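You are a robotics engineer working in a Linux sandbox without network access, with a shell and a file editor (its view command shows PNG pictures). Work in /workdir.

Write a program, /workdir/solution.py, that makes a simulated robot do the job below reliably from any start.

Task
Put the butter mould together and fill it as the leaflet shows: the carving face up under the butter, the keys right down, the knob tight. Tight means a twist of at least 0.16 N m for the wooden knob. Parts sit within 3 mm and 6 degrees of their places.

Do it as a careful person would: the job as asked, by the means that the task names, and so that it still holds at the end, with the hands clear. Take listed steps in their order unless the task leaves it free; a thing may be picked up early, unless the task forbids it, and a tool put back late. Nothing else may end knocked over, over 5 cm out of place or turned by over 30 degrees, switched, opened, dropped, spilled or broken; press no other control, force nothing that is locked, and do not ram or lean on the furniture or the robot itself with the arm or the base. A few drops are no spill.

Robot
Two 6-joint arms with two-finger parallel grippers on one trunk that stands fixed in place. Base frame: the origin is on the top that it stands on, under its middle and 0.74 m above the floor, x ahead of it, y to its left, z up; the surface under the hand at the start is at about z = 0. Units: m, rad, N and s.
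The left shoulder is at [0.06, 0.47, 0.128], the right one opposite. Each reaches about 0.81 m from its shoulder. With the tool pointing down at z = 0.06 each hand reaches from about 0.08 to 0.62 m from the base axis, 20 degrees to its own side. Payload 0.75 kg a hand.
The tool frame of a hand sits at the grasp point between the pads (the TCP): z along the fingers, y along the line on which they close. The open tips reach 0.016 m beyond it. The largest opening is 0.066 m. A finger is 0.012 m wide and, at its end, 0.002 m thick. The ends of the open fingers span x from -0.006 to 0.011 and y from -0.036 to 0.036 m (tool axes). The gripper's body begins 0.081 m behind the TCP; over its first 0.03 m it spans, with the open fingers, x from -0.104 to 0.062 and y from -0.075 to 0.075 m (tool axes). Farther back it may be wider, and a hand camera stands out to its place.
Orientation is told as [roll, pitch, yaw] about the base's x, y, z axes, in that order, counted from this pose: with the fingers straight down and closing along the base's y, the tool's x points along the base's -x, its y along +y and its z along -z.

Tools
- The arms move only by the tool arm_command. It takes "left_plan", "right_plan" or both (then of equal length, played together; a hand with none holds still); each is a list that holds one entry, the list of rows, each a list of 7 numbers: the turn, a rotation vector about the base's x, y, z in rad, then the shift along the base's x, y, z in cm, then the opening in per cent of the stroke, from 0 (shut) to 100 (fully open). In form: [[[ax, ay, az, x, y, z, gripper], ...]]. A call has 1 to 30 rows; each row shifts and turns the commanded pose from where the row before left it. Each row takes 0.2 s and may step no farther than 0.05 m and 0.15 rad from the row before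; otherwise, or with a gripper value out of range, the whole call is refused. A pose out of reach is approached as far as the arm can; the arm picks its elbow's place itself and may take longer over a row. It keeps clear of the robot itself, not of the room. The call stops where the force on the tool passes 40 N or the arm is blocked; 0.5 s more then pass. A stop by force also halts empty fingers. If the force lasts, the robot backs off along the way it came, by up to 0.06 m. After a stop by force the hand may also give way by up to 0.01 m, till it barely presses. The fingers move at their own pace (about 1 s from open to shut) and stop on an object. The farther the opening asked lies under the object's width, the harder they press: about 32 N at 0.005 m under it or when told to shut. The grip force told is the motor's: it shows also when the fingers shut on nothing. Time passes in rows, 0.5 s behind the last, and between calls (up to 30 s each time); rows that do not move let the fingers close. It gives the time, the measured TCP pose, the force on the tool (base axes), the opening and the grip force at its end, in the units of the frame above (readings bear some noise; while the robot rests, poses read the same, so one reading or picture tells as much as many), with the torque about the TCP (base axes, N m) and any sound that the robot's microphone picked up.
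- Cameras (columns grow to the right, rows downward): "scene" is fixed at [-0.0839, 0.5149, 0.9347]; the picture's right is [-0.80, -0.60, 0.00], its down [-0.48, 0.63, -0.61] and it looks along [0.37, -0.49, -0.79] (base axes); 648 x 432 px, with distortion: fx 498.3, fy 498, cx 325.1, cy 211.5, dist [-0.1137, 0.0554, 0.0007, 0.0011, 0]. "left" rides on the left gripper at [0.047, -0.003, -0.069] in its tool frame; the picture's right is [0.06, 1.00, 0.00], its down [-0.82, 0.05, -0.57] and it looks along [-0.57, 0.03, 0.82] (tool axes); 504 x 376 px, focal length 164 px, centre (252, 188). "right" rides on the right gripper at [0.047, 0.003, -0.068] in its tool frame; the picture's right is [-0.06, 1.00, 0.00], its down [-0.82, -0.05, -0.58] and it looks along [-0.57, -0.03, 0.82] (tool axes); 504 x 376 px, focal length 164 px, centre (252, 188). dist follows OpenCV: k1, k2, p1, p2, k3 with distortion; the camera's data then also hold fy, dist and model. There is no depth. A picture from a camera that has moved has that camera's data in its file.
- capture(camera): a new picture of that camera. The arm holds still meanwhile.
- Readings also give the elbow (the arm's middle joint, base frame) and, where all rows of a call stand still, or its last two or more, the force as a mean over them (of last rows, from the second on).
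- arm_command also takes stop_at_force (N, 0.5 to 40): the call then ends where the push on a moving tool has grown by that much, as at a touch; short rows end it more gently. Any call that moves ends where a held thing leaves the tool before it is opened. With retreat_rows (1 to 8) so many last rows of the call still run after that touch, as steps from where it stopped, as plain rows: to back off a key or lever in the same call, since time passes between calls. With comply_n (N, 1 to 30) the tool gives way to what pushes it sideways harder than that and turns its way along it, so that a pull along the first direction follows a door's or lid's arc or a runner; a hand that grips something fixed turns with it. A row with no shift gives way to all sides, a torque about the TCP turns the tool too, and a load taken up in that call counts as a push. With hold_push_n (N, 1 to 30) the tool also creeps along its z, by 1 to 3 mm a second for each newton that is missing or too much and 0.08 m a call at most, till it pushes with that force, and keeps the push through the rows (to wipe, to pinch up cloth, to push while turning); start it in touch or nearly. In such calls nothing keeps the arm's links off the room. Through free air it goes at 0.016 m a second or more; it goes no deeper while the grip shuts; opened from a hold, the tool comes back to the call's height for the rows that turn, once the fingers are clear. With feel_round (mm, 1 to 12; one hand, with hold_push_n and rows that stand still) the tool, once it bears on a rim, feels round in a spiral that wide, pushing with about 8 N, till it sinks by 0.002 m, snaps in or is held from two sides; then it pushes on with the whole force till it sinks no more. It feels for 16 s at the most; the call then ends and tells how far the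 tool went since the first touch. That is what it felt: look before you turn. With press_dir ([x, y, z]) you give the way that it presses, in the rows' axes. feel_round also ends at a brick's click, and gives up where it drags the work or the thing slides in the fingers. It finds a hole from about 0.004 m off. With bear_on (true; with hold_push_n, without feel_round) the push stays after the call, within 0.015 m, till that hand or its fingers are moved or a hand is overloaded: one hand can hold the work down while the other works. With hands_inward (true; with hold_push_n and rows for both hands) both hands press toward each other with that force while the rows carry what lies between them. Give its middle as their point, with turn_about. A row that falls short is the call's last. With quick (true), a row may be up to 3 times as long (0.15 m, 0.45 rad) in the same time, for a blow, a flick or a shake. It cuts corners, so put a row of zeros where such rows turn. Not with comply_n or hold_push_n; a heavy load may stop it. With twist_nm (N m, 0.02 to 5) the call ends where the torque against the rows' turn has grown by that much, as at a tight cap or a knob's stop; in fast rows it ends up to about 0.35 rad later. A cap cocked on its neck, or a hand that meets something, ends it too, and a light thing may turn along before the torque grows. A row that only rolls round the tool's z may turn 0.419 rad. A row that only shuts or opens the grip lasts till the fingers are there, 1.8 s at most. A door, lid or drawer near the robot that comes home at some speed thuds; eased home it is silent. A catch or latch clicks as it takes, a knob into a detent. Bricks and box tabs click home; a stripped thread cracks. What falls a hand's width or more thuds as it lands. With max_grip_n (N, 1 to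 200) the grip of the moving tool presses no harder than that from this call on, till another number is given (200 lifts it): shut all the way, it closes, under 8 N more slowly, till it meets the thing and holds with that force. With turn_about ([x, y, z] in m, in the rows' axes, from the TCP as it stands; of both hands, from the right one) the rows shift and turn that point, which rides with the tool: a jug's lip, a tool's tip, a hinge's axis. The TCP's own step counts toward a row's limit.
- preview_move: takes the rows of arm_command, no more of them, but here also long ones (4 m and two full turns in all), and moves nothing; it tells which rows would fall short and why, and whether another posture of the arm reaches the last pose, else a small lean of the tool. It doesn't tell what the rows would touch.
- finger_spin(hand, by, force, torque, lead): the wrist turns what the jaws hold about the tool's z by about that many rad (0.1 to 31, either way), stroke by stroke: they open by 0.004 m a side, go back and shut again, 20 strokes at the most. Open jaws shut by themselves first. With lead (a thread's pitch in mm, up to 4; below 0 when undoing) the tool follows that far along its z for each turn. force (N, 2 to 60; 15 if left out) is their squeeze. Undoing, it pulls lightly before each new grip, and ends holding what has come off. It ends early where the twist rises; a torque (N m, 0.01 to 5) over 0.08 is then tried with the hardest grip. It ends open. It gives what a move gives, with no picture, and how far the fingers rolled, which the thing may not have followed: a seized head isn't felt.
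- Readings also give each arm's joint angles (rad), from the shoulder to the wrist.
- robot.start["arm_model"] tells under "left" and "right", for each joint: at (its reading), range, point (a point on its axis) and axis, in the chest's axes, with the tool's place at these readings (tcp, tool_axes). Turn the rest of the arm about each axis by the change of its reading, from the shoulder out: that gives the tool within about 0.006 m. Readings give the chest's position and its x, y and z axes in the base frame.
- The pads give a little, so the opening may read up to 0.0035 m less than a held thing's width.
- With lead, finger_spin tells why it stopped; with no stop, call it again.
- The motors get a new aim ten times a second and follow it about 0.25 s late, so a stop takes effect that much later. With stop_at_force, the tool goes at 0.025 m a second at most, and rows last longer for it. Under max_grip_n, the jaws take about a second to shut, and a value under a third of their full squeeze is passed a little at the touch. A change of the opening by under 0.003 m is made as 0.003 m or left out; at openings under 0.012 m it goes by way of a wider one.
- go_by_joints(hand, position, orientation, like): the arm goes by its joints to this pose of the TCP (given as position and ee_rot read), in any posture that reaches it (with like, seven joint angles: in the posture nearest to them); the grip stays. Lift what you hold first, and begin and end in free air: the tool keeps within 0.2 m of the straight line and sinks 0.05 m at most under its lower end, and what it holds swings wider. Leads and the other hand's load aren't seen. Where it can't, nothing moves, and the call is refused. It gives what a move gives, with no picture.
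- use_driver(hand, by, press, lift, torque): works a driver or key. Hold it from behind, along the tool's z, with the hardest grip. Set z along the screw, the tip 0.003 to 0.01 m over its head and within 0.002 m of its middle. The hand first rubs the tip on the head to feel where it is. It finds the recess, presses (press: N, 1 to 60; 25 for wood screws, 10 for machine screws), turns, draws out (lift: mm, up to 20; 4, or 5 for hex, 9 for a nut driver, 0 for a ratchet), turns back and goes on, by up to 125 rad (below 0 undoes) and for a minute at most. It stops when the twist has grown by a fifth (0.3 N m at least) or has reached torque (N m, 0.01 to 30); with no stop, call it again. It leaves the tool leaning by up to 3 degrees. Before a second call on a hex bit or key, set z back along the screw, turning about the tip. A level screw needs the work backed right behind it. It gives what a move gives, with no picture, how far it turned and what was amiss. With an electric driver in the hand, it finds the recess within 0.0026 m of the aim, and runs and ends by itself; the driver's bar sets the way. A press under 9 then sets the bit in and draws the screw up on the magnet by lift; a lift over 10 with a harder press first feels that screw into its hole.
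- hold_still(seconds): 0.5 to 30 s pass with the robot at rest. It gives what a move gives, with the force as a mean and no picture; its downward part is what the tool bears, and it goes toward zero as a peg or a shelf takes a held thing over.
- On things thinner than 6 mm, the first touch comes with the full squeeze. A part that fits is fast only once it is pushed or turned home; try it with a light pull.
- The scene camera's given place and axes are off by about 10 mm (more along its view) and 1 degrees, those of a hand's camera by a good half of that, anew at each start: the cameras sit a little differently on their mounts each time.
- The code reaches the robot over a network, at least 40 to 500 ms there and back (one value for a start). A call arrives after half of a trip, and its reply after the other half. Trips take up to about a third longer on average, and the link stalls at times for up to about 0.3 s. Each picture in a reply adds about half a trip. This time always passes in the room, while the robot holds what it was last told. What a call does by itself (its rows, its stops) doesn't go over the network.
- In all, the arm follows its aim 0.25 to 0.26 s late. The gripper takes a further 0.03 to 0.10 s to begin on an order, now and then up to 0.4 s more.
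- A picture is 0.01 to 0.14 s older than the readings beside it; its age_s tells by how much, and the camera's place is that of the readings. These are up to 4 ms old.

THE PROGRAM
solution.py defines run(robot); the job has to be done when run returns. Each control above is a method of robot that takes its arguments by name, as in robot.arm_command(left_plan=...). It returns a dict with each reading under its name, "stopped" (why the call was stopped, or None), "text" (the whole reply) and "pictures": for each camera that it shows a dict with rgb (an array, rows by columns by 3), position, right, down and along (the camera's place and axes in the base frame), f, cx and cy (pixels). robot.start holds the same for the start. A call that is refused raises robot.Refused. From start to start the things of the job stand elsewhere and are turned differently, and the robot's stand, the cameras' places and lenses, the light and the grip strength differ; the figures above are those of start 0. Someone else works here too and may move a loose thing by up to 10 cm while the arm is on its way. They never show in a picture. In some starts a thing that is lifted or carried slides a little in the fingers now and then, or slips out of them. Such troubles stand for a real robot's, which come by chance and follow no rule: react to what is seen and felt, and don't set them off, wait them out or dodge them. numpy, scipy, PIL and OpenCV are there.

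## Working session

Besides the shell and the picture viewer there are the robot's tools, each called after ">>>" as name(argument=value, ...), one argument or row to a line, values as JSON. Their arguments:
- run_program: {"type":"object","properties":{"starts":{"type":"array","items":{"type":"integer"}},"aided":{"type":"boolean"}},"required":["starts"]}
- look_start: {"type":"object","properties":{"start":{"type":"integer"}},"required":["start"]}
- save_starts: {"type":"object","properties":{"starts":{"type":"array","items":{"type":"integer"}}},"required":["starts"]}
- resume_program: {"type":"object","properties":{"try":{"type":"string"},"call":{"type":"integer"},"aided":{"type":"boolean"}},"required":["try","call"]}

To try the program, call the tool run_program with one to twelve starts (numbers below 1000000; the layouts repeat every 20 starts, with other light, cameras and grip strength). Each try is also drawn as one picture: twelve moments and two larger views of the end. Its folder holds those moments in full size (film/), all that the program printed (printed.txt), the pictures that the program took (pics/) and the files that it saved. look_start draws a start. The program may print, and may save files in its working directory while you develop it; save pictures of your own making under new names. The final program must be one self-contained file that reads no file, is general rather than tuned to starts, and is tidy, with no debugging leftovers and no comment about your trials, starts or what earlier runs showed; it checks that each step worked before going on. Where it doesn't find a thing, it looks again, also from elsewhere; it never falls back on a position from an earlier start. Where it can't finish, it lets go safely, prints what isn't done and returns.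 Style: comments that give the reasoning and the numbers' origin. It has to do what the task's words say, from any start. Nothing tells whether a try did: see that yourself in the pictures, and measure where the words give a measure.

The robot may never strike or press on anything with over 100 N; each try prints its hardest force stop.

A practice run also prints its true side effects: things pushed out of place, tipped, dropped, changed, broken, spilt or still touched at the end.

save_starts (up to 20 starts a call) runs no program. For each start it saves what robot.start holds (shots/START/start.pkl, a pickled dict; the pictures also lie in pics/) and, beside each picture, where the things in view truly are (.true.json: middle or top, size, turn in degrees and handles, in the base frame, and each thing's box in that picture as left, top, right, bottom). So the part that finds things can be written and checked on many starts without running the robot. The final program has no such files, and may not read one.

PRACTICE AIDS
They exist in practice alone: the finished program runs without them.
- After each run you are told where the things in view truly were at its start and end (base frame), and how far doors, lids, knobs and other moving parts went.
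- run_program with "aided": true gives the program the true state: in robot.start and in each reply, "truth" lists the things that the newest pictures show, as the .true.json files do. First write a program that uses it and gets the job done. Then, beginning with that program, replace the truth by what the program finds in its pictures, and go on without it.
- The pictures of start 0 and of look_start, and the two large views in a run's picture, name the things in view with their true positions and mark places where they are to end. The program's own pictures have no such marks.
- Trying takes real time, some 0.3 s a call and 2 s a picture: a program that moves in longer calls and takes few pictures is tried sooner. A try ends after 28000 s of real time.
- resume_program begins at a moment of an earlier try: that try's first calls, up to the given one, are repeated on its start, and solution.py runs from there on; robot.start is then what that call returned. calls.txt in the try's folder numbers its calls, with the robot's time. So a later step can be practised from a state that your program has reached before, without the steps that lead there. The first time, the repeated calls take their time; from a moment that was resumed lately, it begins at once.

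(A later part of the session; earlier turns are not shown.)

View /workdir/pics/a.png

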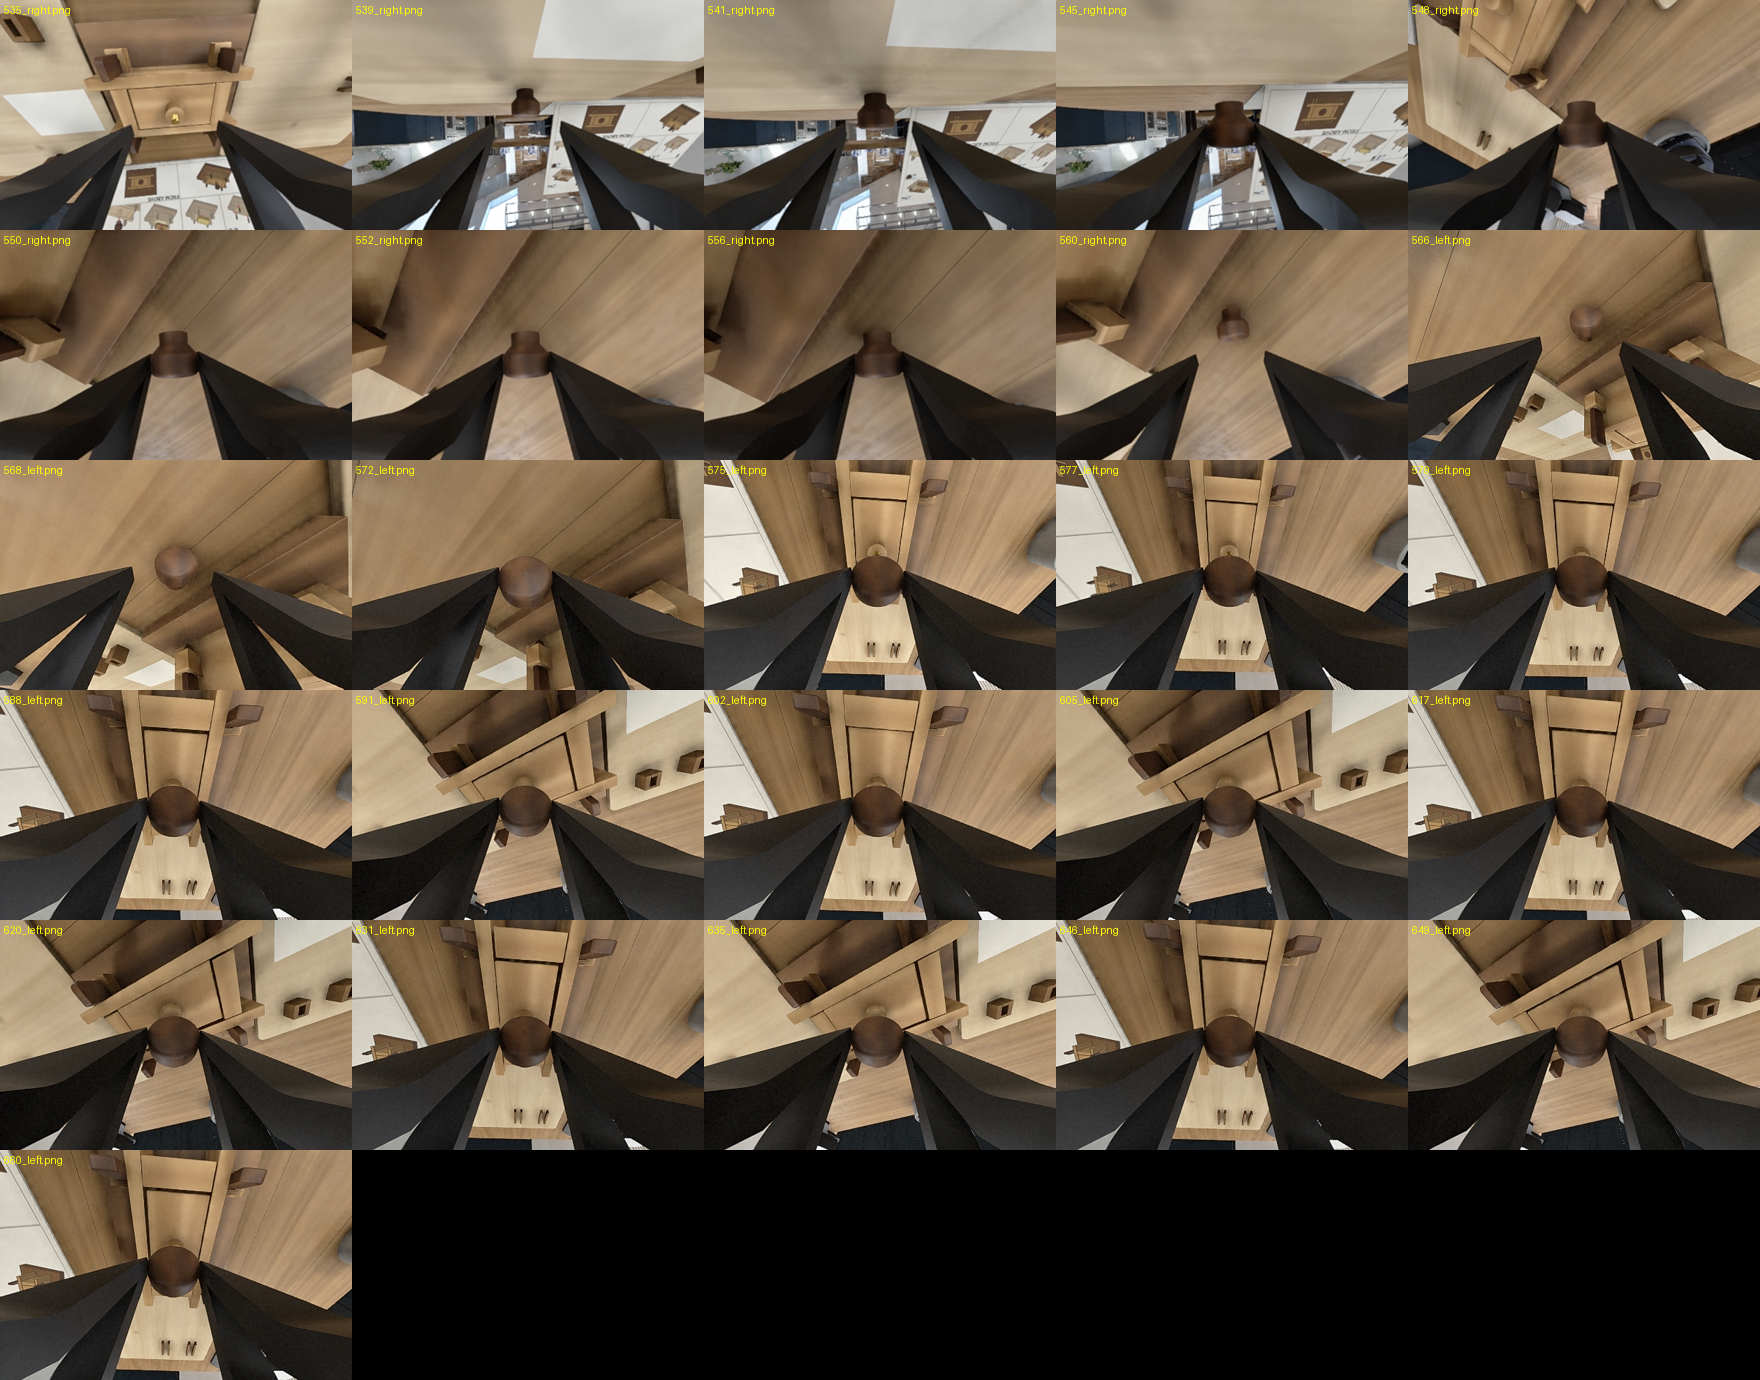

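>>> run_program(
  starts=[105,106,110,111,112,113,114,115],
  aided=true,
)

```text
start 105: the program ran to its end; ended at 1084 s after 583 calls; force stops 0; side effects: bm key3 is still touched; picture: runs/049_start105/film.png
truly, at the start (base frame, m): mould plinth middle [0.335, 0.015, 0.011], turned -90.0 degrees; end board middle [0.301, 0.412, 0.045], turned 2.0 degrees; side board middle [0.262, 0.38, 0.041], turned -90.0 degrees; end board middle [0.302, 0.18, 0.045], turned -90.0 degrees; side board middle [0.347, 0.38, 0.041], turned -90.0 degrees; walnut key middle [0.251, -0.155, 0.046], turned -90.0 degrees; walnut key middle [0.25, -0.215, 0.046], turned -90.0 degrees; walnut key middle [0.25, -0.275, 0.046], turned -90.0 degrees; walnut key middle [0.25, -0.335, 0.046], turned -90.0 degrees; carved block middle [0.482, 0.341, 0.016], turned 61.0 degrees; butter block middle [0.472, -0.088, 0.027], turned 88.0 degrees; presser plate middle [0.385, -0.388, 0.032], turned -15.0 degrees; wooden knob middle [0.472, -0.26, 0.027], turned -90.0 degrees; mould board middle [0.362, 0.31, 0.011], turned -90.0 degrees; butter board middle [0.362, -0.28, 0.016], turned -90.0 degrees; butter mould leaflet middle [0.635, 0.015, 0.133], turned -90.0 degrees
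truly, at the end (base frame, m): mould plinth middle [0.336, 0.017, 0.011], turned -90.0 degrees; end board middle [0.337, 0.077, 0.049], turned -91.0 degrees; side board middle [0.371, 0.017, 0.053], turned -91.0 degrees; end board middle [0.336, -0.041, 0.049], turned -91.0 degrees; side board middle [0.302, 0.018, 0.053], turned -91.0 degrees; walnut key middle [0.25, -0.155, 0.046], turned -90.0 degrees; walnut key middle [0.387, 0.076, 0.066], turned -91.0 degrees; walnut key middle [0.287, 0.08, 0.11], turned 89.0 degrees; walnut key middle [0.25, -0.335, 0.046], turned -90.0 degrees; carved block middle [0.336, 0.017, 0.028], turned 90.0 degrees; butter block middle [0.472, -0.088, 0.027], turned 88.0 degrees; presser plate middle [0.385, -0.388, 0.032], turned -15.0 degrees; wooden knob middle [0.472, -0.26, 0.027], turned -90.0 degrees; mould board middle [0.362, 0.31, 0.011], turned -90.0 degrees; butter mould leaflet middle [0.635, 0.015, 0.133], turned -90.0 degrees; butter board middle [0.362, -0.28, 0.016], turned -90.0 degrees
Trouble: the carved block is not where it was.
Trouble: the key is not where it was.
Trouble: the key does not go right down.
Trouble: the key does not go right down.
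Trouble: the key does not go right down.
Trouble: the key does not go right down.
Trouble: the key does not go right down.
Trouble: the key does not go right down.
Trouble: the key does not go right down.
Trouble: the key does not go right down.
0:survey@0 1:end@43 2:end@76 3:carved@117 ! 4:search@123 5:review@130 6:carved@132 7:side@161 8:side@216 9:key@274 ! 10:search@280 11:review@287 12:key@289 ! 13:review@326 14:key@329 ! 15:review@354 16:key@357 17:key@387 ! 18:review@429 19:key@432 ! 20:review@458 21:key@461 ! 22:review@488 23:key@491 ! 24:review@523 25:key@526 ! 26:review@553 27:key@556 ! 28:review@583 t 1084 cpu 106

start 106: the program ran to its end; ended at 2418 s after 1013 calls; force stops 0; side effects: none; picture: runs/049_start106/film.png
truly, at the start (base frame, m): mould plinth middle [0.335, 0.015, 0.011], turned -90.0 degrees; end board middle [0.302, 0.25, 0.045], turned -90.0 degrees; side board middle [0.262, 0.38, 0.041], turned -90.0 degrees; end board middle [0.302, 0.18, 0.045], turned -90.0 degrees; side board middle [0.347, 0.38, 0.041], turned -90.0 degrees; walnut key middle [0.251, -0.155, 0.046], turned -90.0 degrees; walnut key middle [0.25, -0.215, 0.046], turned -90.0 degrees; walnut key middle [0.25, -0.275, 0.046], turned -90.0 degrees; walnut key middle [0.25, -0.335, 0.046], turned -90.0 degrees; carved block middle [0.506, 0.388, 0.016], turned -148.0 degrees; butter block middle [0.428, -0.164, 0.029], turned -70.0 degrees; presser plate middle [0.502, -0.345, 0.032], turned 24.0 degrees; wooden knob middle [0.472, -0.26, 0.027], turned -90.0 degrees; mould board middle [0.362, 0.31, 0.011], turned -90.0 degrees; butter board middle [0.362, -0.28, 0.016], turned -90.0 degrees; butter mould leaflet middle [0.635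, 0.015, 0.133], turned -90.0 degrees
truly, at the end (base frame, m): mould plinth middle [0.335, 0.015, 0.011], turned -90.0 degrees; end board middle [0.335, -0.044, 0.049], turned -90.0 degrees; side board middle [0.3, 0.015, 0.053], turned -90.0 degrees; end board middle [0.335, 0.074, 0.049], turned -90.0 degrees; side board middle [0.37, 0.015, 0.053], turned -90.0 degrees; walnut key middle [0.385, 0.074, 0.066], turned -90.0 degrees; walnut key middle [0.284, 0.074, 0.066], turned 90.0 degrees; walnut key middle [0.385, -0.044, 0.066], turned -90.0 degrees; walnut key middle [0.284, -0.044, 0.066], turned 90.0 degrees; presser plate middle [0.337, 0.015, 0.094], turned 90.0 degrees; wooden knob middle [0.316, -0.014, 0.1], turned 16.0 degrees; butter board middle [0.362, -0.28, 0.016], turned -90.0 degrees; mould board middle [0.362, 0.31, 0.011], turned -90.0 degrees
Trouble: the knob is not where it was.
Trouble: the knob is not on the stud.
Trouble: the knob was not found.
Trouble: the knob was not found.
Trouble: the knob was not found.
Trouble: the knob was not found.
Trouble: the knob was not found.
Trouble: the knob was not found.
Trouble: the knob was not found.
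Trouble: the knob was not found.
0:survey@0 1:end@43 2:end@76 3:carved@108 4:side@138 5:side@193 6:key@251 7:key@311 8:key@353 9:key@394 10:butter@436 11:presser@471 12:knob@504 ! 13:search@531 14:review@539 15:knob@541 ! 16:search@582 ! 17:search@635 ! 18:search@689 ! 19:search@743 ! 20:search@797 ! 21:search@851 ! 22:search@905 ! 23:search@959 ! 24:search@1013 t 2418 cpu 297

start 110: the program ran to its end; ended at 1372 s after 695 calls; force stops 0; side effects: none; picture: runs/049_start110/film.png
truly, at the start (base frame, m): mould plinth middle [0.335, 0.015, 0.011], turned -90.0 degrees; end board middle [0.302, 0.25, 0.045], turned -90.0 degrees; side board middle [0.262, 0.38, 0.041], turned -90.0 degrees; end board middle [0.158, 0.163, 0.035], turned -95.0 degrees; side board middle [0.347, 0.38, 0.041], turned -90.0 degrees; walnut key middle [0.251, -0.155, 0.046], turned -90.0 degrees; walnut key middle [0.25, -0.215, 0.046], turned -90.0 degrees; walnut key middle [0.25, -0.275, 0.046], turned -90.0 degrees; walnut key middle [0.25, -0.335, 0.046], turned -90.0 degrees; carved block middle [0.464, 0.271, 0.016], turned 88.0 degrees; butter block middle [0.383, -0.176, 0.029], turned -4.0 degrees; presser plate middle [0.386, -0.377, 0.032], turned 14.0 degrees; wooden knob middle [0.472, -0.26, 0.027], turned -90.0 degrees; butter board middle [0.362, -0.28, 0.016], turned -90.0 degrees; mould board middle [0.362, 0.31, 0.011], turned -90.0 degrees; butter mould leaflet middle [0.635, 0.015, 0.133], turned -90.0 degrees
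truly, at the end (base frame, m): mould plinth middle [0.335, 0.014, 0.011], turned -90.0 degrees; end board middle [0.335, -0.046, 0.049], turned -90.0 degrees; side board middle [0.37, 0.013, 0.053], turned -90.0 degrees; end board middle [0.336, 0.073, 0.049], turned -90.0 degrees; side board middle [0.3, 0.013, 0.053], turned -90.0 degrees; walnut key middle [0.386, 0.072, 0.066], turned -90.0 degrees; walnut key middle [0.285, 0.072, 0.066], turned 90.0 degrees; walnut key middle [0.386, -0.046, 0.066], turned -90.0 degrees; walnut key middle [0.284, -0.046, 0.066], turned 90.0 degrees; presser plate middle [0.335, 0.013, 0.094], turned 89.0 degrees; wooden knob middle [0.335, 0.013, 0.121], turned 99.0 degrees; mould board middle [0.362, 0.31, 0.011], turned -90.0 degrees; butter board middle [0.362, -0.28, 0.016], turned -90.0 degrees
The mould is together and filled, and the knob is tight.
0:survey@0 1:end@43 2:end@75 3:carved@107 4:side@135 5:side@193 6:key@251 7:key@293 8:key@335 9:key@376 10:butter@418 11:presser@454 12:knob@486 13:end@694 t 1372 cpu 120

start 111: the program ran to its end; ended at 1302 s after 728 calls; force stops 0; side effects: none; picture: runs/049_start111/film.png
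truly, at the start (base frame, m): mould plinth middle [0.335, 0.065, 0.011], turned -90.0 degrees; end board middle [0.302, 0.3, 0.045], turned -90.0 degrees; side board middle [0.262, 0.43, 0.041], turned -90.0 degrees; end board middle [0.283, 0.239, 0.045], turned -95.0 degrees; side board middle [0.347, 0.43, 0.041], turned -90.0 degrees; walnut key middle [0.251, -0.105, 0.046], turned -90.0 degrees; walnut key middle [0.25, -0.165, 0.046], turned -90.0 degrees; walnut key middle [0.25, -0.225, 0.046], turned -90.0 degrees; walnut key middle [0.25, -0.285, 0.046], turned -90.0 degrees; carved block middle [0.468, 0.296, 0.016], turned 112.0 degrees; butter block middle [0.466, -0.123, 0.029], turned 59.0 degrees; presser plate middle [0.453, -0.348, 0.032], turned 13.0 degrees; wooden knob middle [0.472, -0.21, 0.027], turned -90.0 degrees; butter board middle [0.362, -0.23, 0.016], turned -90.0 degrees; mould board middle [0.362, 0.36, 0.011], turned -90.0 degrees; butter mould leaflet middle [0.635, 0.065, 0.133], turned -90.0 degrees
truly, at the end (base frame, m): mould plinth middle [0.335, 0.066, 0.011], turned -90.0 degrees; end board middle [0.335, 0.007, 0.049], turned -90.0 degrees; side board middle [0.37, 0.066, 0.053], turned -90.0 degrees; end board middle [0.335, 0.125, 0.049], turned -91.0 degrees; side board middle [0.3, 0.067, 0.053], turned -90.0 degrees; walnut key middle [0.385, 0.007, 0.066], turned -90.0 degrees; walnut key middle [0.284, 0.007, 0.066], turned 90.0 degrees; walnut key middle [0.386, 0.125, 0.066], turned -90.0 degrees; walnut key middle [0.285, 0.126, 0.066], turned 90.0 degrees; butter block middle [0.333, 0.065, 0.053], turned 89.0 degrees; presser plate middle [0.335, 0.067, 0.094], turned 88.0 degrees; wooden knob middle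 [0.335, 0.067, 0.121], turned 99.0 degrees; mould board middle [0.362, 0.36, 0.011], turned -90.0 degrees; butter board middle [0.362, -0.23, 0.016], turned -90.0 degrees
Trouble: the carved block is not where it was.
The mould is together and filled, and the knob is tight.
0:survey@0 1:end@43 2:end@76 3:carved@108 ! 4:search@116 5:review@123 6:carved@125 7:side@153 8:side@219 9:key@277 10:key@343 11:key@385 12:key@425 13:butter@467 14:presser@514 15:knob@548 16:end@727 t 1302 cpu 126

start 112: the program ran to its end; ended at 2136 s after 1041 calls; force stops 0; side effects: none; picture: runs/049_start112/film.png
truly, at the start (base frame, m): mould plinth middle [0.335, 0.015, 0.011], turned -90.0 degrees; end board middle [0.302, 0.25, 0.045], turned -90.0 degrees; side board middle [0.262, 0.38, 0.041], turned -90.0 degrees; end board middle [0.302, 0.18, 0.045], turned -90.0 degrees; side board middle [0.347, 0.38, 0.041], turned -90.0 degrees; walnut key middle [0.251, -0.155, 0.046], turned -90.0 degrees; walnut key middle [0.25, -0.215, 0.046], turned -90.0 degrees; walnut key middle [0.25, -0.275, 0.046], turned -90.0 degrees; walnut key middle [0.25, -0.335, 0.046], turned -90.0 degrees; carved block middle [0.468, 0.261, 0.016], turned 127.0 degrees; butter block middle [0.404, -0.15, 0.029], turned 176.0 degrees; presser plate middle [0.346, -0.379, 0.032], turned -77.0 degrees; wooden knob middle [0.438, -0.272, 0.027], turned -167.0 degrees; butter board middle [0.362, -0.28, 0.016], turned -90.0 degrees; mould board middle [0.362, 0.31, 0.011], turned -90.0 degrees; butter mould leaflet middle [0.635, 0.015, 0.133], turned -90.0 degrees
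truly, at the end (base frame, m): mould plinth middle [0.333, 0.015, 0.011], turned -91.0 degrees; end board middle [0.331, -0.044, 0.049], turned -91.0 degrees; side board middle [0.298, 0.015, 0.053], turned -91.0 degrees; end board middle [0.333, 0.074, 0.049], turned -91.0 degrees; side board middle [0.367, 0.014, 0.053], turned -91.0 degrees; walnut key middle [0.384, 0.073, 0.066], turned -91.0 degrees; walnut key middle [0.283, 0.074, 0.066], turned 89.0 degrees; walnut key middle [0.382, -0.045, 0.066], turned -91.0 degrees; walnut key middle [0.281, -0.044, 0.066], turned 89.0 degrees; presser plate middle [0.331, 0.014, 0.094], turned -91.0 degrees; wooden knob middle [0.33, 0.012, 0.132], turned -174.0 degrees; butter board middle [0.362, -0.28, 0.016], turned -90.0 degrees; butter mould leaflet middle [0.635, 0.015, 0.133], turned -90.0 degrees; mould board middle [0.362, 0.31, 0.011], turned -90.0 degrees
Trouble: the knob is not where it was.
Trouble: the knob is not on the stud.
Trouble: the knob is not where it was.
Trouble: the knob is not on the stud.
Trouble: the knob was not found.
Trouble: the knob was not found.
Trouble: the knob was not found.
Trouble: the knob is not on the stud.
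Trouble: the knob is not on the stud.
Trouble: the left arm was stopped in row 2 (left hand): the held thing left the tool; the commanded pose is now the measured one.
0:survey@0 1:end@43 2:end@75 3:carved@107 4:side@135 5:side@244 6:key@302 7:key@344 8:key@386 9:key@427 10:butter@469 11:presser@516 12:knob@549 ! 13:search@581 14:review@588 15:knob@590 ! 16:search@645 17:review@652 18:knob@654 ! 19:search@660 20:review@667 21:knob@669 ! 22:search@716 ! 23:search@769 ! 24:search@823 ! 25:search@877 26:review@892 27:knob@894 ! 28:search@937 29:review@944 30:knob@946 ! 31:search@991 32:review@998 33:knob@1000 ! 34:review@1041 t 2136 cpu 241

start 113: the program ran to its end; ended at 1324 s after 714 calls; force stops 0; side effects: none; picture: runs/049_start113/film.png
truly, at the start (base frame, m): mould plinth middle [0.335, 0.015, 0.011], turned -90.0 degrees; end board middle [0.302, 0.25, 0.045], turned -90.0 degrees; side board middle [0.262, 0.38, 0.041], turned -90.0 degrees; end board middle [0.162, 0.149, 0.035], turned -73.0 degrees; side board middle [0.347, 0.38, 0.041], turned -90.0 degrees; walnut key middle [0.251, -0.155, 0.046], turned -90.0 degrees; walnut key middle [0.25, -0.215, 0.046], turned -90.0 degrees; walnut key middle [0.25, -0.275, 0.046], turned -90.0 degrees; walnut key middle [0.25, -0.335, 0.046], turned -90.0 degrees; carved block middle [0.481, 0.289, 0.016], turned 110.0 degrees; butter block middle [0.343, -0.184, 0.029], turned 176.0 degrees; presser plate middle [0.37, -0.377, 0.032], turned 83.0 degrees; wooden knob middle [0.472, -0.26, 0.027], turned -90.0 degrees; mould board middle [0.362, 0.31, 0.011], turned -90.0 degrees; butter board middle [0.362, -0.28, 0.016], turned -90.0 degrees; butter mould leaflet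 middle [0.637, 0.004, 0.133], turned -90.0 degrees
truly, at the end (base frame, m): mould plinth middle [0.336, 0.014, 0.011], turned -90.0 degrees; end board middle [0.335, -0.045, 0.049], turned -90.0 degrees; side board middle [0.301, 0.014, 0.053], turned -90.0 degrees; end board middle [0.336, 0.073, 0.049], turned -91.0 degrees; side board middle [0.37, 0.013, 0.053], turned -91.0 degrees; walnut key middle [0.387, 0.073, 0.066], turned -91.0 degrees; walnut key middle [0.286, 0.073, 0.066], turned 89.0 degrees; walnut key middle [0.386, -0.045, 0.066], turned -90.0 degrees; walnut key middle [0.285, -0.045, 0.066], turned 89.0 degrees; presser plate middle [0.335, 0.014, 0.094], turned 88.0 degrees; wooden knob middle [0.335, 0.014, 0.121], turned 98.0 degrees; mould board middle [0.362, 0.31, 0.011], turned -90.0 degrees; butter board middle [0.361, -0.28, 0.016], turned -90.0 degrees
Trouble: the presser is not where it was.
The mould is together and filled, and the knob is tight.
0:survey@0 1:end@43 2:end@84 3:carved@116 4:side@145 5:side@203 6:key@287 7:key@329 8:key@370 9:key@411 10:butter@453 11:presser@489 ! 12:search@495 13:review@502 14:presser@504 15:knob@537 16:end@713 t 1324 cpu 126

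start 114: the program ran to its end; ended at 1190 s after 659 calls; force stops 0; side effects: none; picture: runs/049_start114/film.png
truly, at the start (base frame, m): mould plinth middle [0.335, -0.085, 0.011], turned -90.0 degrees; end board middle [0.302, 0.15, 0.045], turned -90.0 degrees; side board middle [0.262, 0.28, 0.041], turned -90.0 degrees; end board middle [0.213, 0.063, 0.045], turned -86.0 degrees; side board middle [0.347, 0.28, 0.041], turned -90.0 degrees; walnut key middle [0.251, -0.255, 0.046], turned -90.0 degrees; walnut key middle [0.25, -0.315, 0.046], turned -90.0 degrees; walnut key middle [0.25, -0.375, 0.046], turned -90.0 degrees; walnut key middle [0.25, -0.435, 0.046], turned -90.0 degrees; carved block middle [0.452, 0.179, 0.016], turned -149.0 degrees; butter block middle [0.386, -0.299, 0.029], turned 28.0 degrees; presser plate middle [0.467, -0.463, 0.032], turned -109.0 degrees; wooden knob middle [0.472, -0.36, 0.027], turned -90.0 degrees; butter board middle [0.362, -0.38, 0.016], turned -90.0 degrees; mould board middle [0.362, 0.21, 0.011], turned -90.0 degrees; butter mould leaflet middle [0.635, -0.085, 0.133], turned -90.0 degrees
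truly, at the end (base frame, m): mould plinth middle [0.335, -0.086, 0.011], turned -89.0 degrees; end board middle [0.335, -0.145, 0.049], turned -90.0 degrees; side board middle [0.37, -0.086, 0.053], turned -90.0 degrees; end board middle [0.334, -0.027, 0.049], turned -90.0 degrees; side board middle [0.3, -0.086, 0.053], turned -90.0 degrees; walnut key middle [0.385, -0.027, 0.066], turned -90.0 degrees; walnut key middle [0.284, -0.027, 0.066], turned 90.0 degrees; walnut key middle [0.386, -0.145, 0.066], turned -90.0 degrees; walnut key middle [0.285, -0.145, 0.066], turned 90.0 degrees; carved block middle [0.334, -0.086, 0.028], turned -90.0 degrees; butter block middle [0.334, -0.085, 0.053], turned 90.0 degrees; presser plate middle [0.334, -0.087, 0.094], turned -91.0 degrees; wooden knob middle [0.334, -0.087, 0.121], turned -151.0 degrees; butter board middle [0.362, -0.38, 0.016], turned -90.0 degrees; mould board middle [0.362, 0.21, 0.011], turned -90.0 degrees
The mould is together and filled, and the knob is tight.
0:survey@0 1:end@43 2:end@76 3:carved@108 4:side@137 5:side@196 6:key@252 7:key@294 8:key@336 9:key@377 10:butter@419 11:presser@465 12:knob@499 13:end@658 t 1190 cpu 111

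start 115: the program ran to its end; ended at 1301 s after 712 calls; force stops 0; side effects: none; picture: runs/049_start115/film.png
truly, at the start (base frame, m): mould plinth middle [0.335, 0.065, 0.011], turned -90.0 degrees; end board middle [0.302, 0.3, 0.045], turned -90.0 degrees; side board middle [0.262, 0.43, 0.041], turned -90.0 degrees; end board middle [0.302, 0.23, 0.045], turned -90.0 degrees; side board middle [0.347, 0.43, 0.041], turned -90.0 degrees; walnut key middle [0.251, -0.105, 0.046], turned -90.0 degrees; walnut key middle [0.25, -0.165, 0.046], turned -90.0 degrees; walnut key middle [0.25, -0.225, 0.046], turned -90.0 degrees; walnut key middle [0.25, -0.285, 0.046], turned -90.0 degrees; carved block middle [0.499, 0.428, 0.016], turned -57.0 degrees; butter block middle [0.393, -0.087, 0.029], turned 180.0 degrees; presser plate middle [0.328, -0.394, 0.032], turned -164.0 degrees; wooden knob middle [0.442, -0.22, 0.027], turned -108.0 degrees; butter board middle [0.362, -0.23, 0.016], turned -90.0 degrees; mould board middle [0.362, 0.36, 0.011], turned -90.0 degrees; butter mould leaflet middle [0.638, 0.076, 0.133], turned -90.0 degrees
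truly, at the end (base frame, m): mould plinth middle [0.337, 0.061, 0.011], turned -90.0 degrees; end board middle [0.338, 0.001, 0.049], turned -90.0 degrees; side board middle [0.373, 0.06, 0.053], turned -90.0 degrees; end board middle [0.337, 0.12, 0.049], turned -90.0 degrees; side board middle [0.303, 0.06, 0.053], turned -90.0 degrees; walnut key middle [0.287, 0.119, 0.066], turned 90.0 degrees; walnut key middle [0.388, 0.001, 0.066], turned -90.0 degrees; walnut key middle [0.388, 0.12, 0.066], turned -90.0 degrees; walnut key middle [0.287, 0.001, 0.066], turned 90.0 degrees; presser plate middle [0.337, 0.059, 0.094], turned -91.0 degrees; wooden knob middle [0.337, 0.059, 0.121], turned 80.0 degrees; mould board middle [0.362, 0.36, 0.011], turned -90.0 degrees; butter board middle [0.362, -0.23, 0.016], turned -90.0 degrees
Trouble: the left arm was stopped in row 7 (left hand): the held thing left the tool; the commanded pose is now the measured one.
The mould is together and filled, and the knob is tight.
0:survey@0 1:end@43 2:end@76 ! 3:search@88 4:review@95 5:end@97 6:carved@137 7:side@171 8:side@230 9:key@304 10:key@346 11:key@388 12:key@429 13:butter@471 14:presser@507 15:knob@541 16:end@711 t 1301 cpu 121
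```

```bash
cd /workdir && cat dev/lk.py; python3 dev/lk.py 049_start105 9,10,12 looks | cut -c1-220 | head -120
```

```text
import subprocess,sys,re
# compact log: only load/true/bring essentials
o=subprocess.run(['python3','/workdir/dev/lg.py',*sys.argv[1:],'fine'],capture_output=True,text=True).stdout if 0 else None
import glob
f=glob.glob(f'/workdir/runs/{sys.argv[1]}/log.txt')[0];steps=sys.argv[2].split(',');on=False;out=[]
for l in open(f).read().split('\n'):
    m=re.search(r'===== (\d+)',l)
    if m: on=m.group(1) in steps
    if not on: continue
    l=re.sub(r'\[(\d+) \d+s\]',r'\1',l);l=re.sub(r' +',' ',l).replace('[ ','[').replace(' ]',']')
    if ' true ' not in l: l=re.sub(r"-?\d+\.\d\d+",lambda m:m.group(0) if m.string[m.end():m.end()+3] in (" at"," le"," to") else f"{float(m.group(0)):.1f}",l)
    else: l=re.sub(r'\[(.*?)\]',lambda m:'['+' '.join(str(round(float(x)*1000)) for x in m.group(1).split(','))+']',l)
    if ' left [' in l: l=l[:l.index(' left [')]
    l=re.sub(r'\.0\b|\.(?=[ \]])','',l).replace('-0 ','0 ').replace('-0]','0]')
    if l.startswith(' load'): l=' '+l.split()[1]+' '+l[l.index('tips'):] if 'load' not in sys.argv else l
    if l.startswith(' ') and l.split()[0] in ('en','si','ke','ca','bu','pr','kn') and not ('parts' in sys.argv or l.split()[0] in sys.argv): continue
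    if 'bring' in l: l=re.sub(r' now .*trim',' tr',l).replace('bring miss','b') if 'now' not in sys.argv else l
    if l.startswith(' ') and out and not l.startswith(' File'): out[-1]+=' |'+l
    else: out.append(l)
a=[x for x in sys.argv[3:] if ':' in x]
if 'looks' in sys.argv: out=[l for l in out if ' move ' not in l and ' travel ' not in l and ' b [' not in l]
if a: i,j=a[0].split(':');out=out[int(i) if i else None:int(j) if j else None]
print('\n'.join(l[:260] for l in out))
274 ===== 9 key
274 plan right key 2.8 0 z [0 0.5 -0.9] x [0 -0.9 -0.5]
274 plan right key 2.8 0 z [0 0.5 -0.9] x [0 -0.9 -0.5]
274 plan right key 2.8 0 z [0 0.5 -0.9] x [0 -0.9 -0.5]
274 plan right key 2.8 0 z [0 0.5 -0.9] x [0 -0.9 -0.5]
278 look#86 0.48 | key 0.23 at [-85.6 -170.2 -12] [0 0 -1]
278 TROUBLE the key is not where it was
279 grip 46 -> 46.1 0
280 ===== 10 search
282 look#87 0.74
284 look#88 0.80
287 look#89 0.73
287 locate key True 0.50 at [23.1 -113.2 -10.4] [2.4 0.3 0.7] 3
289 ===== 12 key
289 plan right key 2.7 0 z [0 0.5 -0.9] x [0 -0.9 -0.5]
289 plan right key 2.7 0 z [0 0.5 -0.9] x [0 -0.9 -0.5]
289 plan right key 2.7 0 z [0 0.5 -0.9] x [0 -0.9 -0.5]
289 plan right key 2.7 0 z [0 0.5 -0.9] x [0 -0.9 -0.5]
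292 look#91 0.65 | key 0.68 at [-85.2 -225.4 -11.7] [-0.2 0.1 -1.7]
294 look#92 0.67 | key 0.76 at [-84.7 -224.5 -11.9] [-0.2 -0.1 -1.7]
296 grip 0 -> 18 25.2
299 true walnut [293 -214 144] -91 11;
299 look#93 0.67 | 0.63 tips [0.1 1.6 59.5] [30.4 -0.1 -0.3]
301 true walnut [391 69 144] -90 1;
301 look#94 0.77 | 0.73 tips [0.2 1.7 59.3] [30.4 -0.1 -0.3] | mould 0.81 at [0.1 -1.3 0.1] | now [56.6 56.7 87.2] [1.2 -0.9 0]
303 true walnut [389 72 127] -90 1;
303 look#95 0.77 | 0.73 tips [0.2 1.8 59.2] [30.4 -0.1 -0.3] | mould 0.81 at [0.3 -1.5 0.2] | now [54.1 58.1 69.7] [-0.2 -0.2 -0.2]
305 true walnut [389 74 107] -90 1;
305 look#96 0.78 | 0.73 tips [0.2 1.8 59.2] [30.4 -0.1 -0.3] | mould 0.81 at [0.3 -1.6 0.2] | now [54.3 60.7 49.8] [0.3 -0.1 0.1]
314 true walnut [385 72 91] -90 1;
314 look#97 0.73 | 0.62 tips [0.3 1.8 59.2] [30.4 -0.1 -0.3] | mould 0.78 at [0.4 -1.2 0.4] | now [50.5 58 33.6] [0.2 0 0.1]
314 entered [-0.8 -0.5 0]
323 true walnut [386 74 75] -91 0;
323 look#98 0.69 | 0.68 tips [0.4 1.8 58.7] [30.6 -0.2 -0.3] | mould 0.82 at [-0.1 -1.2 0.4] | now [51.8 61.1 17.5] [1.2 -0.7 -0.7]
323 TROUBLE the key does not go right down
324 grip 0 -> 18 25.8
```

```bash
cd /workdir && python3 dev/lk.py 049_start105 12,14,16,17 now en si | grep -v plan | cut -c1-200 | awk 'NR>12' | grep -v "move\|travel" | head -100
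```

```text
301 true walnut [391 69 144] -90 1;
301 look#94 0.77 | 0.73 tips [0.2 1.7 59.3] [30.4 -0.1 -0.3] | mould 0.81 at [0.1 -1.3 0.1] | now [56.6 56.7 87.2] [1.2 -0.9 0] | en [0 0 0 0 0 0] | en [0.2 0.1 0 0.4 -0.1 0.1]
302 bring miss [0.9 0.5 1.7] now [53.7 58.3 69.4] [-0.2 -0.2 -0.1] trim [0 0 0]
303 true walnut [389 72 127] -90 1;
303 look#95 0.77 | 0.73 tips [0.2 1.8 59.2] [30.4 -0.1 -0.3] | mould 0.81 at [0.3 -1.5 0.2] | now [54.1 58.1 69.7] [-0.2 -0.2 -0.2] | en [0 0 0 0 0 0] | en [0.2 0.1 0 0.3 -0.2 -0.1]
304 bring miss [0 -2.5 1.2] now [54.5 61.2 49.9] [0.3 -0.1 0.1] trim [0 0 0]
305 true walnut [389 74 107] -90 1;
305 look#96 0.78 | 0.73 tips [0.2 1.8 59.2] [30.4 -0.1 -0.3] | mould 0.81 at [0.3 -1.6 0.2] | now [54.3 60.7 49.8] [0.3 -0.1 0.1] | en [0 0 0 0 0 0] | en [0.2 0.2 0 0.2 0 0]
306 bring miss [-1.1 -1 0.5] now [51.7 59.9 48.5] [0 -0.1 0.2] trim [0 0 0]
307 bring miss [-0.7 -0.7 -0.2] now [51.4 59.7 46.7] [0 -0.1 0.1] trim [0 0 0]
308 bring miss [-0.6 -0.1 0.6] now [51.2 59 43.4] [-0.2 -0.1 0.1] trim [-0.4 -0.4 0]
309 bring miss [-0.3 0.1 0.7] now [51 58.9 40.9] [-0.2 -0.1 0] trim [-0.8 -0.5 0]
310 bring miss [0.1 0.2 0.9] now [50.6 58.8 38.9] [-0.1 -0.1 0.1] trim [-0.8 -0.5 0]
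311 bring miss [0.2 0.5 0.7] now [50.4 58.5 37.4] [0.1 -0.1 0.2] trim [-0.8 -0.5 0]
312 bring miss [0.4 1.2 2.6] now [50.3 57.8 33.6] [-0.2 0 -0.3] trim [-0.8 -0.5 0]
313 bring miss [0.7 0.6 0.3] now [50 58.4 34.2] [0.1 -0.1 0.3] trim [-0.8 -0.5 0]
314 true walnut [385 72 91] -90 1;
314 look#97 0.73 | 0.62 tips [0.3 1.8 59.2] [30.4 -0.1 -0.3] | mould 0.78 at [0.4 -1.2 0.4] | now [50.5 58 33.6] [0.2 0 0.1] | en [0 0 0 0 0 0] | en [0.2 -0.2 0 0.5 -0.2 -0.5]
314 entered [-0.8 -0.5 0]
315 bring miss [0.2 1 1.7] now [50.4 57.3 28.3] [0 0 0.1] trim [-0.8 -0.5 0]
316 bring miss [0.4 0.9 2.1] now [50.2 57.3 24.3] [0 -0.1 0.1] trim [-0.8 -0.5 0]
317 bring miss [0.5 0.4 1] now [50.1 57.9 21.8] [0.1 -0.1 0] trim [-0.8 -0.5 0]
318 bring miss [0.3 0.6 0.8] now [50.3 57.6 18.4] [0.1 -0.2 -0.1] trim [-0.8 -0.5 0]
319 bring miss [-0.2 -0.4 -1.5] now [50.8 58.6 17.1] [0.3 -0.3 -0.2] trim [-0.8 -0.5 0]
320 bring miss [-0.1 -1.2 -5] now [50.7 59.5 17] [0.7 -0.3 -0.4] trim [-0.8 -0.5 0]
321 bring miss [-0.6 -2.1 -8.8] now [51.2 60.3 17.3] [1 -0.4 -0.2] trim [-0.8 -0.5 0]
322 bring miss [-1.4 -3.5 -12.4] now [52 61.8 17.3] [1.3 -0.5 -0.4] trim [-0.8 -0.5 0]
323 true walnut [386 74 75] -91 0;
323 look#98 0.69 | 0.68 tips [0.4 1.8 58.7] [30.6 -0.2 -0.3] | mould 0.82 at [-0.1 -1.2 0.4] | now [51.8 61.1 17.5] [1.2 -0.7 -0.7] | en [0 0 0 0 0 0] | en [0.1 0.3 -0.1 -0.5 -0.2 0.2]
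323 TROUBLE the key does not go right down
324 grip 0 -> 18 25.8
329 ===== 14 key
332 true walnut [389 77 143] -91 1;
332 look#100 0.79 | 0.78 tips [0.5 1.3 61.1] [30.1 -0.6 -0.2] | mould 0.83 at [0 -1.1 0.2] | now [54.1 64 85.4] [1.6 -0.5 0] | en [0 0 0 0 0 0] | en [-0.2 0.1 0.1 -0.2 -0.8 -0.2]
333 bring miss [0.3 -0.5 0.7] now [53.1 59.7 51.1] [0 0.1 0.1] trim [0 0 0]
334 look#101 0.78 | 0.75 tips [0.5 1.3 61.1] [30.1 -0.6 -0.2] | mould 0.81 at [0.2 -1.3 0.3] | now [53.4 59.6 50.9] [0 0 -0.1] | en [0 0 0 0 0 0] | en [-0.2 0.1 -0.1 -0.5 -0.4 -0.1]
335 bring miss [0 -0.7 0.1] now [49.9 60.1 49.3] [0 0.1 -0.2] trim [0 0 0]
336 bring miss [0.1 -0.4 0.3] now [49.8 59.9 46.5] [0 0.1 -0.2] trim [0 0 0]
337 bring miss [-0.1 0.5 3.9] now [50 58.9 40.5] [-0.2 0 -0.2] trim [0.1 -0.3 0]
338 bring miss [0.6 -0.3 -0.6] now [49.4 59.7 42.4] [0.1 0 0.1] trim [0 0.1 0]
339 bring miss [-0.4 0.3 1] now [50.3 59.1 39] [-0.1 0 -0.2] trim [0 0.1 0]
340 bring miss [-0.7 0 -1.2] now [50.7 59.4 39.5] [-0.1 0 -0.2] trim [0 0.1 0]
341 bring miss [0.4 0 4.1] now [49.5 59.4 32.5] [-0.1 -0.1 -0.2] trim [0 0.1 0]
342 bring miss [0.6 0 1.9] now [49.4 59.4 33] [0 0 -0.1] trim [0 0.1 0]
343 wide key 0.51 to 0.44 at [-0.1 -0.2 -0.1 -0.5 0.1 0]
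343 look#102 0.76 | 0.51 tips [0.5 1.4 61.1] [30.1 -0.6 -0.2] | mould 0.82 at [0.4 -1.1 0.5] | now [49.7 59.1 32.7] [0 0.1 -0.3] | en [0 0 0 0 0 0] | en [0.1 -0.1 -0.1 -0.5 -0.6 -0.7]
343 entered [0 0.1 0]
344 bring miss [0.7 -0.1 2.2] now [49.7 58.5 26.5] [0 0 -0.3] trim [0 0.1 0]
345 bring miss [0.6 -1.7 -1.3] now [49.8 60 26.2] [0.3 0 -0.1] trim [0 0.1 0]
346 bring miss [0.8 -0.3 3.5] now [49.6 58.7 17.5] [0.1 -0.1 0] trim [0 0.1 0]
347 bring miss [0.6 -0.4 -0.1] now [49.8 58.8 17.2] [0.1 -0.2 -0.1] trim [0 0.1 0]
348 bring miss [0.3 -1.7 -2.1] now [50.1 60.1 15.2] [0.5 -0.2 0.1] trim [0 0.1 0]
349 bring miss [-0.6 -2.5 -5.9] now [51 60.9 15.1] [0.8 -0.1 -0.3] trim [0 0.1 0]
350 bring miss [-1 -3.7 -9.8] now [51.4 62.1 15.1] [1.2 -0.1 -0.5] trim [0 0.1 0]
351 look#103 0.67 | 0.70 tips [0.5 1.4 61.1] [30.1 -0.6 -0.2] | mould 0.80 at [-0.6 -1.4 0.4] | now [51.4 61.3 15.2] [1.3 -0.5 -0.7] | en [0 0 0 0 0 0] | en [-0.1 0.2 0 -0.9 0 0.1]
351 TROUBLE the key does not go right down
352 grip 0 -> 18 26.5
357 ===== 16 key
360 look#105 0.78 | 0.78 tips [0.4 0.8 63.8] [29.8 -0.6 -0.2] | mould 0.84 at [-0.2 -1.1 0.2] | now [53.4 64 85] [1.8 -0.7 -0.1] | en [0 0 0 0 0 0] | en [-0.1 0.2 0.1 -0.3 -1 0]
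361 bring miss [1.8 0.2 4.7] now [51.6 59.3 47.3] [-0.2 0.3 0.1] trim [0 0 0]
362 look#106 0.77 | 0.74 tips [0.4 0.8 63.8] [29.8 -0.6 -0.2] | mould 0.81 at [0 -1.2 0.3] | now [52.3 59.4 47.5] [-0.2 0.3 0] | en [0 0 0 0 0 0] | en [-0.1 0.1 0 -0.5 -0.4 0.2]
363 bring miss [-0.2 -1.5 4.2] now [50.3 61.3 45.1] [-0.3 0 0.1] trim [0 0 0]
364 bring miss [0.5 -0.3 1.4] now [49.6 60.1 45.4] [-0.1 0 0.2] trim [0 0 0]
365 bring miss [0.4 -0.2 3.2] now [49.7 60 41] [0 0.1 0.2] trim [0.3 -0.2 0]
366 bring miss [-0.3 0.7 5.4] now [50.5 59 36.4] [-0.1 -0.1 -0.2] trim [0.5 -0.3 0]
367 bring miss [0.2 -0.3 0.5] now [49.9 60 39.5] [0.1 0 -0.2] trim [0.5 -0.3 0]
368 bring miss [-0.5 -0.6 -1.6] now [50.6 60.3 39.9] [0.1 -0.1 -0.2] trim [0.5 -0.3 0]
369 bring miss [-0.4 -0.6 -2.8] now [50.5 60.3 39.4] [0.1 -0.1 -0.2] trim [0.5 -0.3 0]
370 bring miss [-0.6 -0.5 -0.4] now [50.7 60.1 35.2] [0.1 -0.2 -0.2] trim [0.5 -0.3 0]
371 look#107 0.76 | 0.71 tips [0.4 0.8 63.8] [29.8 -0.6 -0.2] | mould 0.81 at [0 -0.7 0.5] | now [50.9 59.2 35] [0.1 -0.2 -0.4] | en [0 0 0 0 0 0] | en [-0.1 -0.1 -0.1 -0.4 -0.3 -0.5]
371 entered [0.5 -0.3 0]
372 bring miss [1 -0.1 2.2] now [49.4 58.7 29.1] [0.1 0.1 0] trim [0.5 -0.3 0]
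373 bring miss [-0.6 -1.4 -1.4] now [50.9 60.1 28.9] [0.4 -0.1 0.1] trim [0.5 -0.3 0]
374 bring miss [-1.1 -1.3 -2.7] now [51.5 60 26.5] [0.3 -0.2 -0.1] trim [0.5 -0.3 0]
375 bring miss [-1 -1.4 -1.5] now [51.4 60 21.5] [0.3 -0.3 -0.1] trim [0.5 -0.3 0]
376 bring miss [-0.8 -0.8 -0.2] now [51.2 59.4 16.4] [0.2 -0.4 -0.1] trim [0.5 -0.3 0]
377 bring miss [0.4 -0.9 -1.9] now [50 59.5 14.3] [0.2 -0.1 -0.1] trim [0.5 -0.3 0]
378 bring miss [-0.7 -1.6 -4.4] now [51.1 60.2 13] [0.3 -0.2 -0.2] trim [0.5 -0.3 0]
379 bring miss [-1 -2.4 -8.1] now [51.4 61.1 13] [0.6 -0.3 -0.2] trim [0.5 -0.3 0]
380 bring miss [-1.4 -4 -11.6] now [51.8 62.6 12.7] [1.2 -0.1 -0.6] trim [0.5 -0.3 0]
381 true walnut [387 75 70] -92 1;
381 look#108 0.66 | 0.64 tips [0.4 0.8 63.8] [29.8 -0.6 -0.2] | mould 0.80 at [-0.8 -1.1 0.3] | now [52 62.3 12.4] [1.4 -0.5 -0.5] | en [0 0 0 0 0 0] | en [0.3 0.3 0 -1.4 0 -0.5]
382 relax r [-0.2 -0.2 0.6]
383 grip 28 -> 28.1 0
385 true walnut [386 74 66] -90 0;
385 look#109 0.73 | mould 0.81 at [-0.1 -0.6 0.4] | si [0.2 0 0.1 0.7 0.5 -0.1] | si [-0.2 0.4 0.1 0.1 -1.1 0] | en [0 0 0 0 0 0] | en [-0.1 0 -0.1 -0.6 -0.3 -0.1]
387 look#110 0.71 | mould 0.78 at [0.2 -0.1 0.1] | si [0.2 0.3 0.1 -0.2 0.3 0.6] | si [-0.7 0.2 0 0.3 -0.4 0.3] | en [-0.3 -0.1 0.1 -0.1 0.3 0.1] | en [-0.2 0 0 -0.1 -0.9 0]
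387 confirmed key 0.69 at n 90
387 ===== 17 key
390 look#111 0.59 | key 0.51 at [-86.4 -288.9 -12.3] [-0.1 0.1 0.9]
392 look#112 0.60 | key 0.43 at [-86.4 -288.8 -12.6] [-0.2 0.1 1.1]
394 grip 0 -> 18 25.7
397 true walnut [291 -271 161] -89 17;
397 wide key 0.22 to 0.71 at [0.2 -7 1.5 -1.8 -0.1 -0.3]
397 look#113 0.71 | 0.71 tips [-0.7 4.8 55.8] [-12.8 -0.4 0]
400 true walnut [281 74 161] 89 1;
400 look#114 0.76 | 0.71 tips [-0.7 4.8 55.8] [-12.8 -0.4 0] | mould 0.78 at [-0.2 -0.4 0] | now [-54.4 58.9 105.6] [2.5 -1.4 -0.5] | en [0 0 0 0 0 0] | en [-0.4 0.3 0 -0.1 -0.7 -0.1]
401 bring miss [1.9 -0.2 4.3] now [-57.6 59.7 66] [-0.1 0.1 -0.1] trim [0 0 0]
402 true walnut [279 77 121] 89 3;
402 look#115 0.75 | 0.61 tips [-0.7 4.8 55.8] [-12.8 -0.4 0] | mould 0.78 at [-1.1 -0.7 0.2] | now [-56.5 60.5 66.8] [-0.3 -0.2 -0.4] | en [0 0 0 0 0 0] | en [0 0.4 0 -0.3 -0.6 -0.1]
```

```bash
cd /workdir && cat dev/ms.py; grep -n "def load_views" -A28 dev/holdset.py dev/lib.py | head -60; grep -n "FINGER" -B3 -A12 dev/g_models.py | sed -n 1,80p
```

```text
exec(open('/workdir/dev/holdset.py').read())
# ms.py scale crop|- [both|raw] run:idx,idx run:idx ...
sc=float(sys.argv[1]);crop=tuple(map(int,sys.argv[2].split(','))) if ',' in sys.argv[2] else None;ims=[];lab=[]
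for a in sys.argv[3:]:
    if ':' not in a: continue
    r,idx=a.split(':');E=loads(open(rundir(r)+'/views.pkl','rb').read())
    for i in map(int,idx.split(',')):
        v=mkview(E[i]);finger_blind(v)
        if 'both' in sys.argv: ims.append(overlay(v,[],sc,crop));lab.append('')
        ims.append(overlay(v,[] if 'raw' in sys.argv else v.bodies,sc,crop));lab.append(f"{r} {i} {v.e['label']}")
c=max(1,min(len(ims),int(2000//ims[0].shape[1])));c-=c%2 if 'both' in sys.argv and c>1 else 0
grid(ims,cols=c,labels=lab)
dev/lib.py:86:def load_views(run):
dev/lib.py-87-    out=[]
dev/lib.py-88-    for e in loads(open(rundir(run)+'/views.pkl','rb').read()):
dev/lib.py-89-        T=e['told'];v=View(dict(rgb=e['rgb'],f=e['f'],cx=252,cy=188,position=T[:3,3],right=T[:3,0],down=T[:3,1],along=T[:3,2]))
dev/lib.py-90-        v.T=e['T'];v.q=e['q'];v.width=e['width'];v.e=e;v.blind=np.unpackbits(e['blind']).reshape(v.blind.shape)>0
dev/lib.py-91-        v.bodies=[Body(*b) for b in e['bodies']];v.score=1;out.append(v)
dev/lib.py-92-    return out
dev/lib.py-93-def load_job(run,i): return loads(pickle.load(open(rundir(run)+'/checks.pkl','rb'))[i][1])
dev/lib.py-94-def finger_blind(v):
dev/lib.py-95-    h=Hand.__new__(Hand);h.lens=v.e['mount'];h.errors=np.zeros(15);h.mask(v)
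dev/lib.py-96-def plot(series,w=640,h=260,title='',xy=False):
dev/lib.py-97-    im=Image.new('RGB',(w,h),'white');d=ImageDraw.Draw(im);cols=['red','blue','green','orange','purple','black']
dev/lib.py-98-    S=[(np.asarray(s[0],float),np.asarray(s[1],float)) if xy else (np.arange(len(s)),np.asarray(s,float)) for s in series]
dev/lib.py-99-    x0,x1=min(s[0].min() for s in S),max(s[0].max() for s in S);y0,y1=min(s[1].min() for s in S),max(s[1].max() for s in S)
dev/lib.py-100-    f=lambda x,y:(35+(x-x0)/(x1-x0+1e-9)*(w-45),h-15-(y-y0)/(y1-y0+1e-9)*(h-30))
dev/lib.py-101-    for y in np.linspace(y0,y1,5): d.line([f(x0,y),f(x1,y)],fill=(220,220,220));d.text((0,f(x0,y)[1]-5),f'{y:.1f}',fill='black')
dev/lib.py-102-    for x in np.linspace(x0,x1,5): d.text((f(x,y0)[0]-12,h-12),f'{x:.1f}',fill='black')
dev/lib.py-103-    for (x,y),c in zip(S,cols*5):
dev/lib.py-104-        P=[f(a,b) for a,b in zip(x,y)];d.line(P,fill=c)
dev/lib.py-105-        for p in P: d.rectangle([p[0]-1,p[1]-1,p[0]+1,p[1]+1],fill=c)
dev/lib.py-106-    d.text((50,0),title,fill='black');return np.array(im)
62-
63-
64-_END = box((-1.7, 8.2), (0, 1.55), (16.3, 16.3))
65:FINGERTIPS = _fingers([_END, box((-18.3, 17.4), (4.5, 22.1), (-30, -30))])
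66:FINGERS = _fingers([_END, box((-29, 23.4), (7.5, 35.4), (-60, -60))],
67-                   [box((-22, 21), (6, 27), (-40, -40)), box((-29, 26), (7, 45), (-47, -80))])
68-# The gripper's body as the robot's description gives it, and a 42 mm housing behind the camera's lens.
69-PALM = Shape(box((-104, 62), 75, (-160, -81)),
70-             slab([(64, -57), (30, -81), (43, -100), (77, -76)], 24))
```

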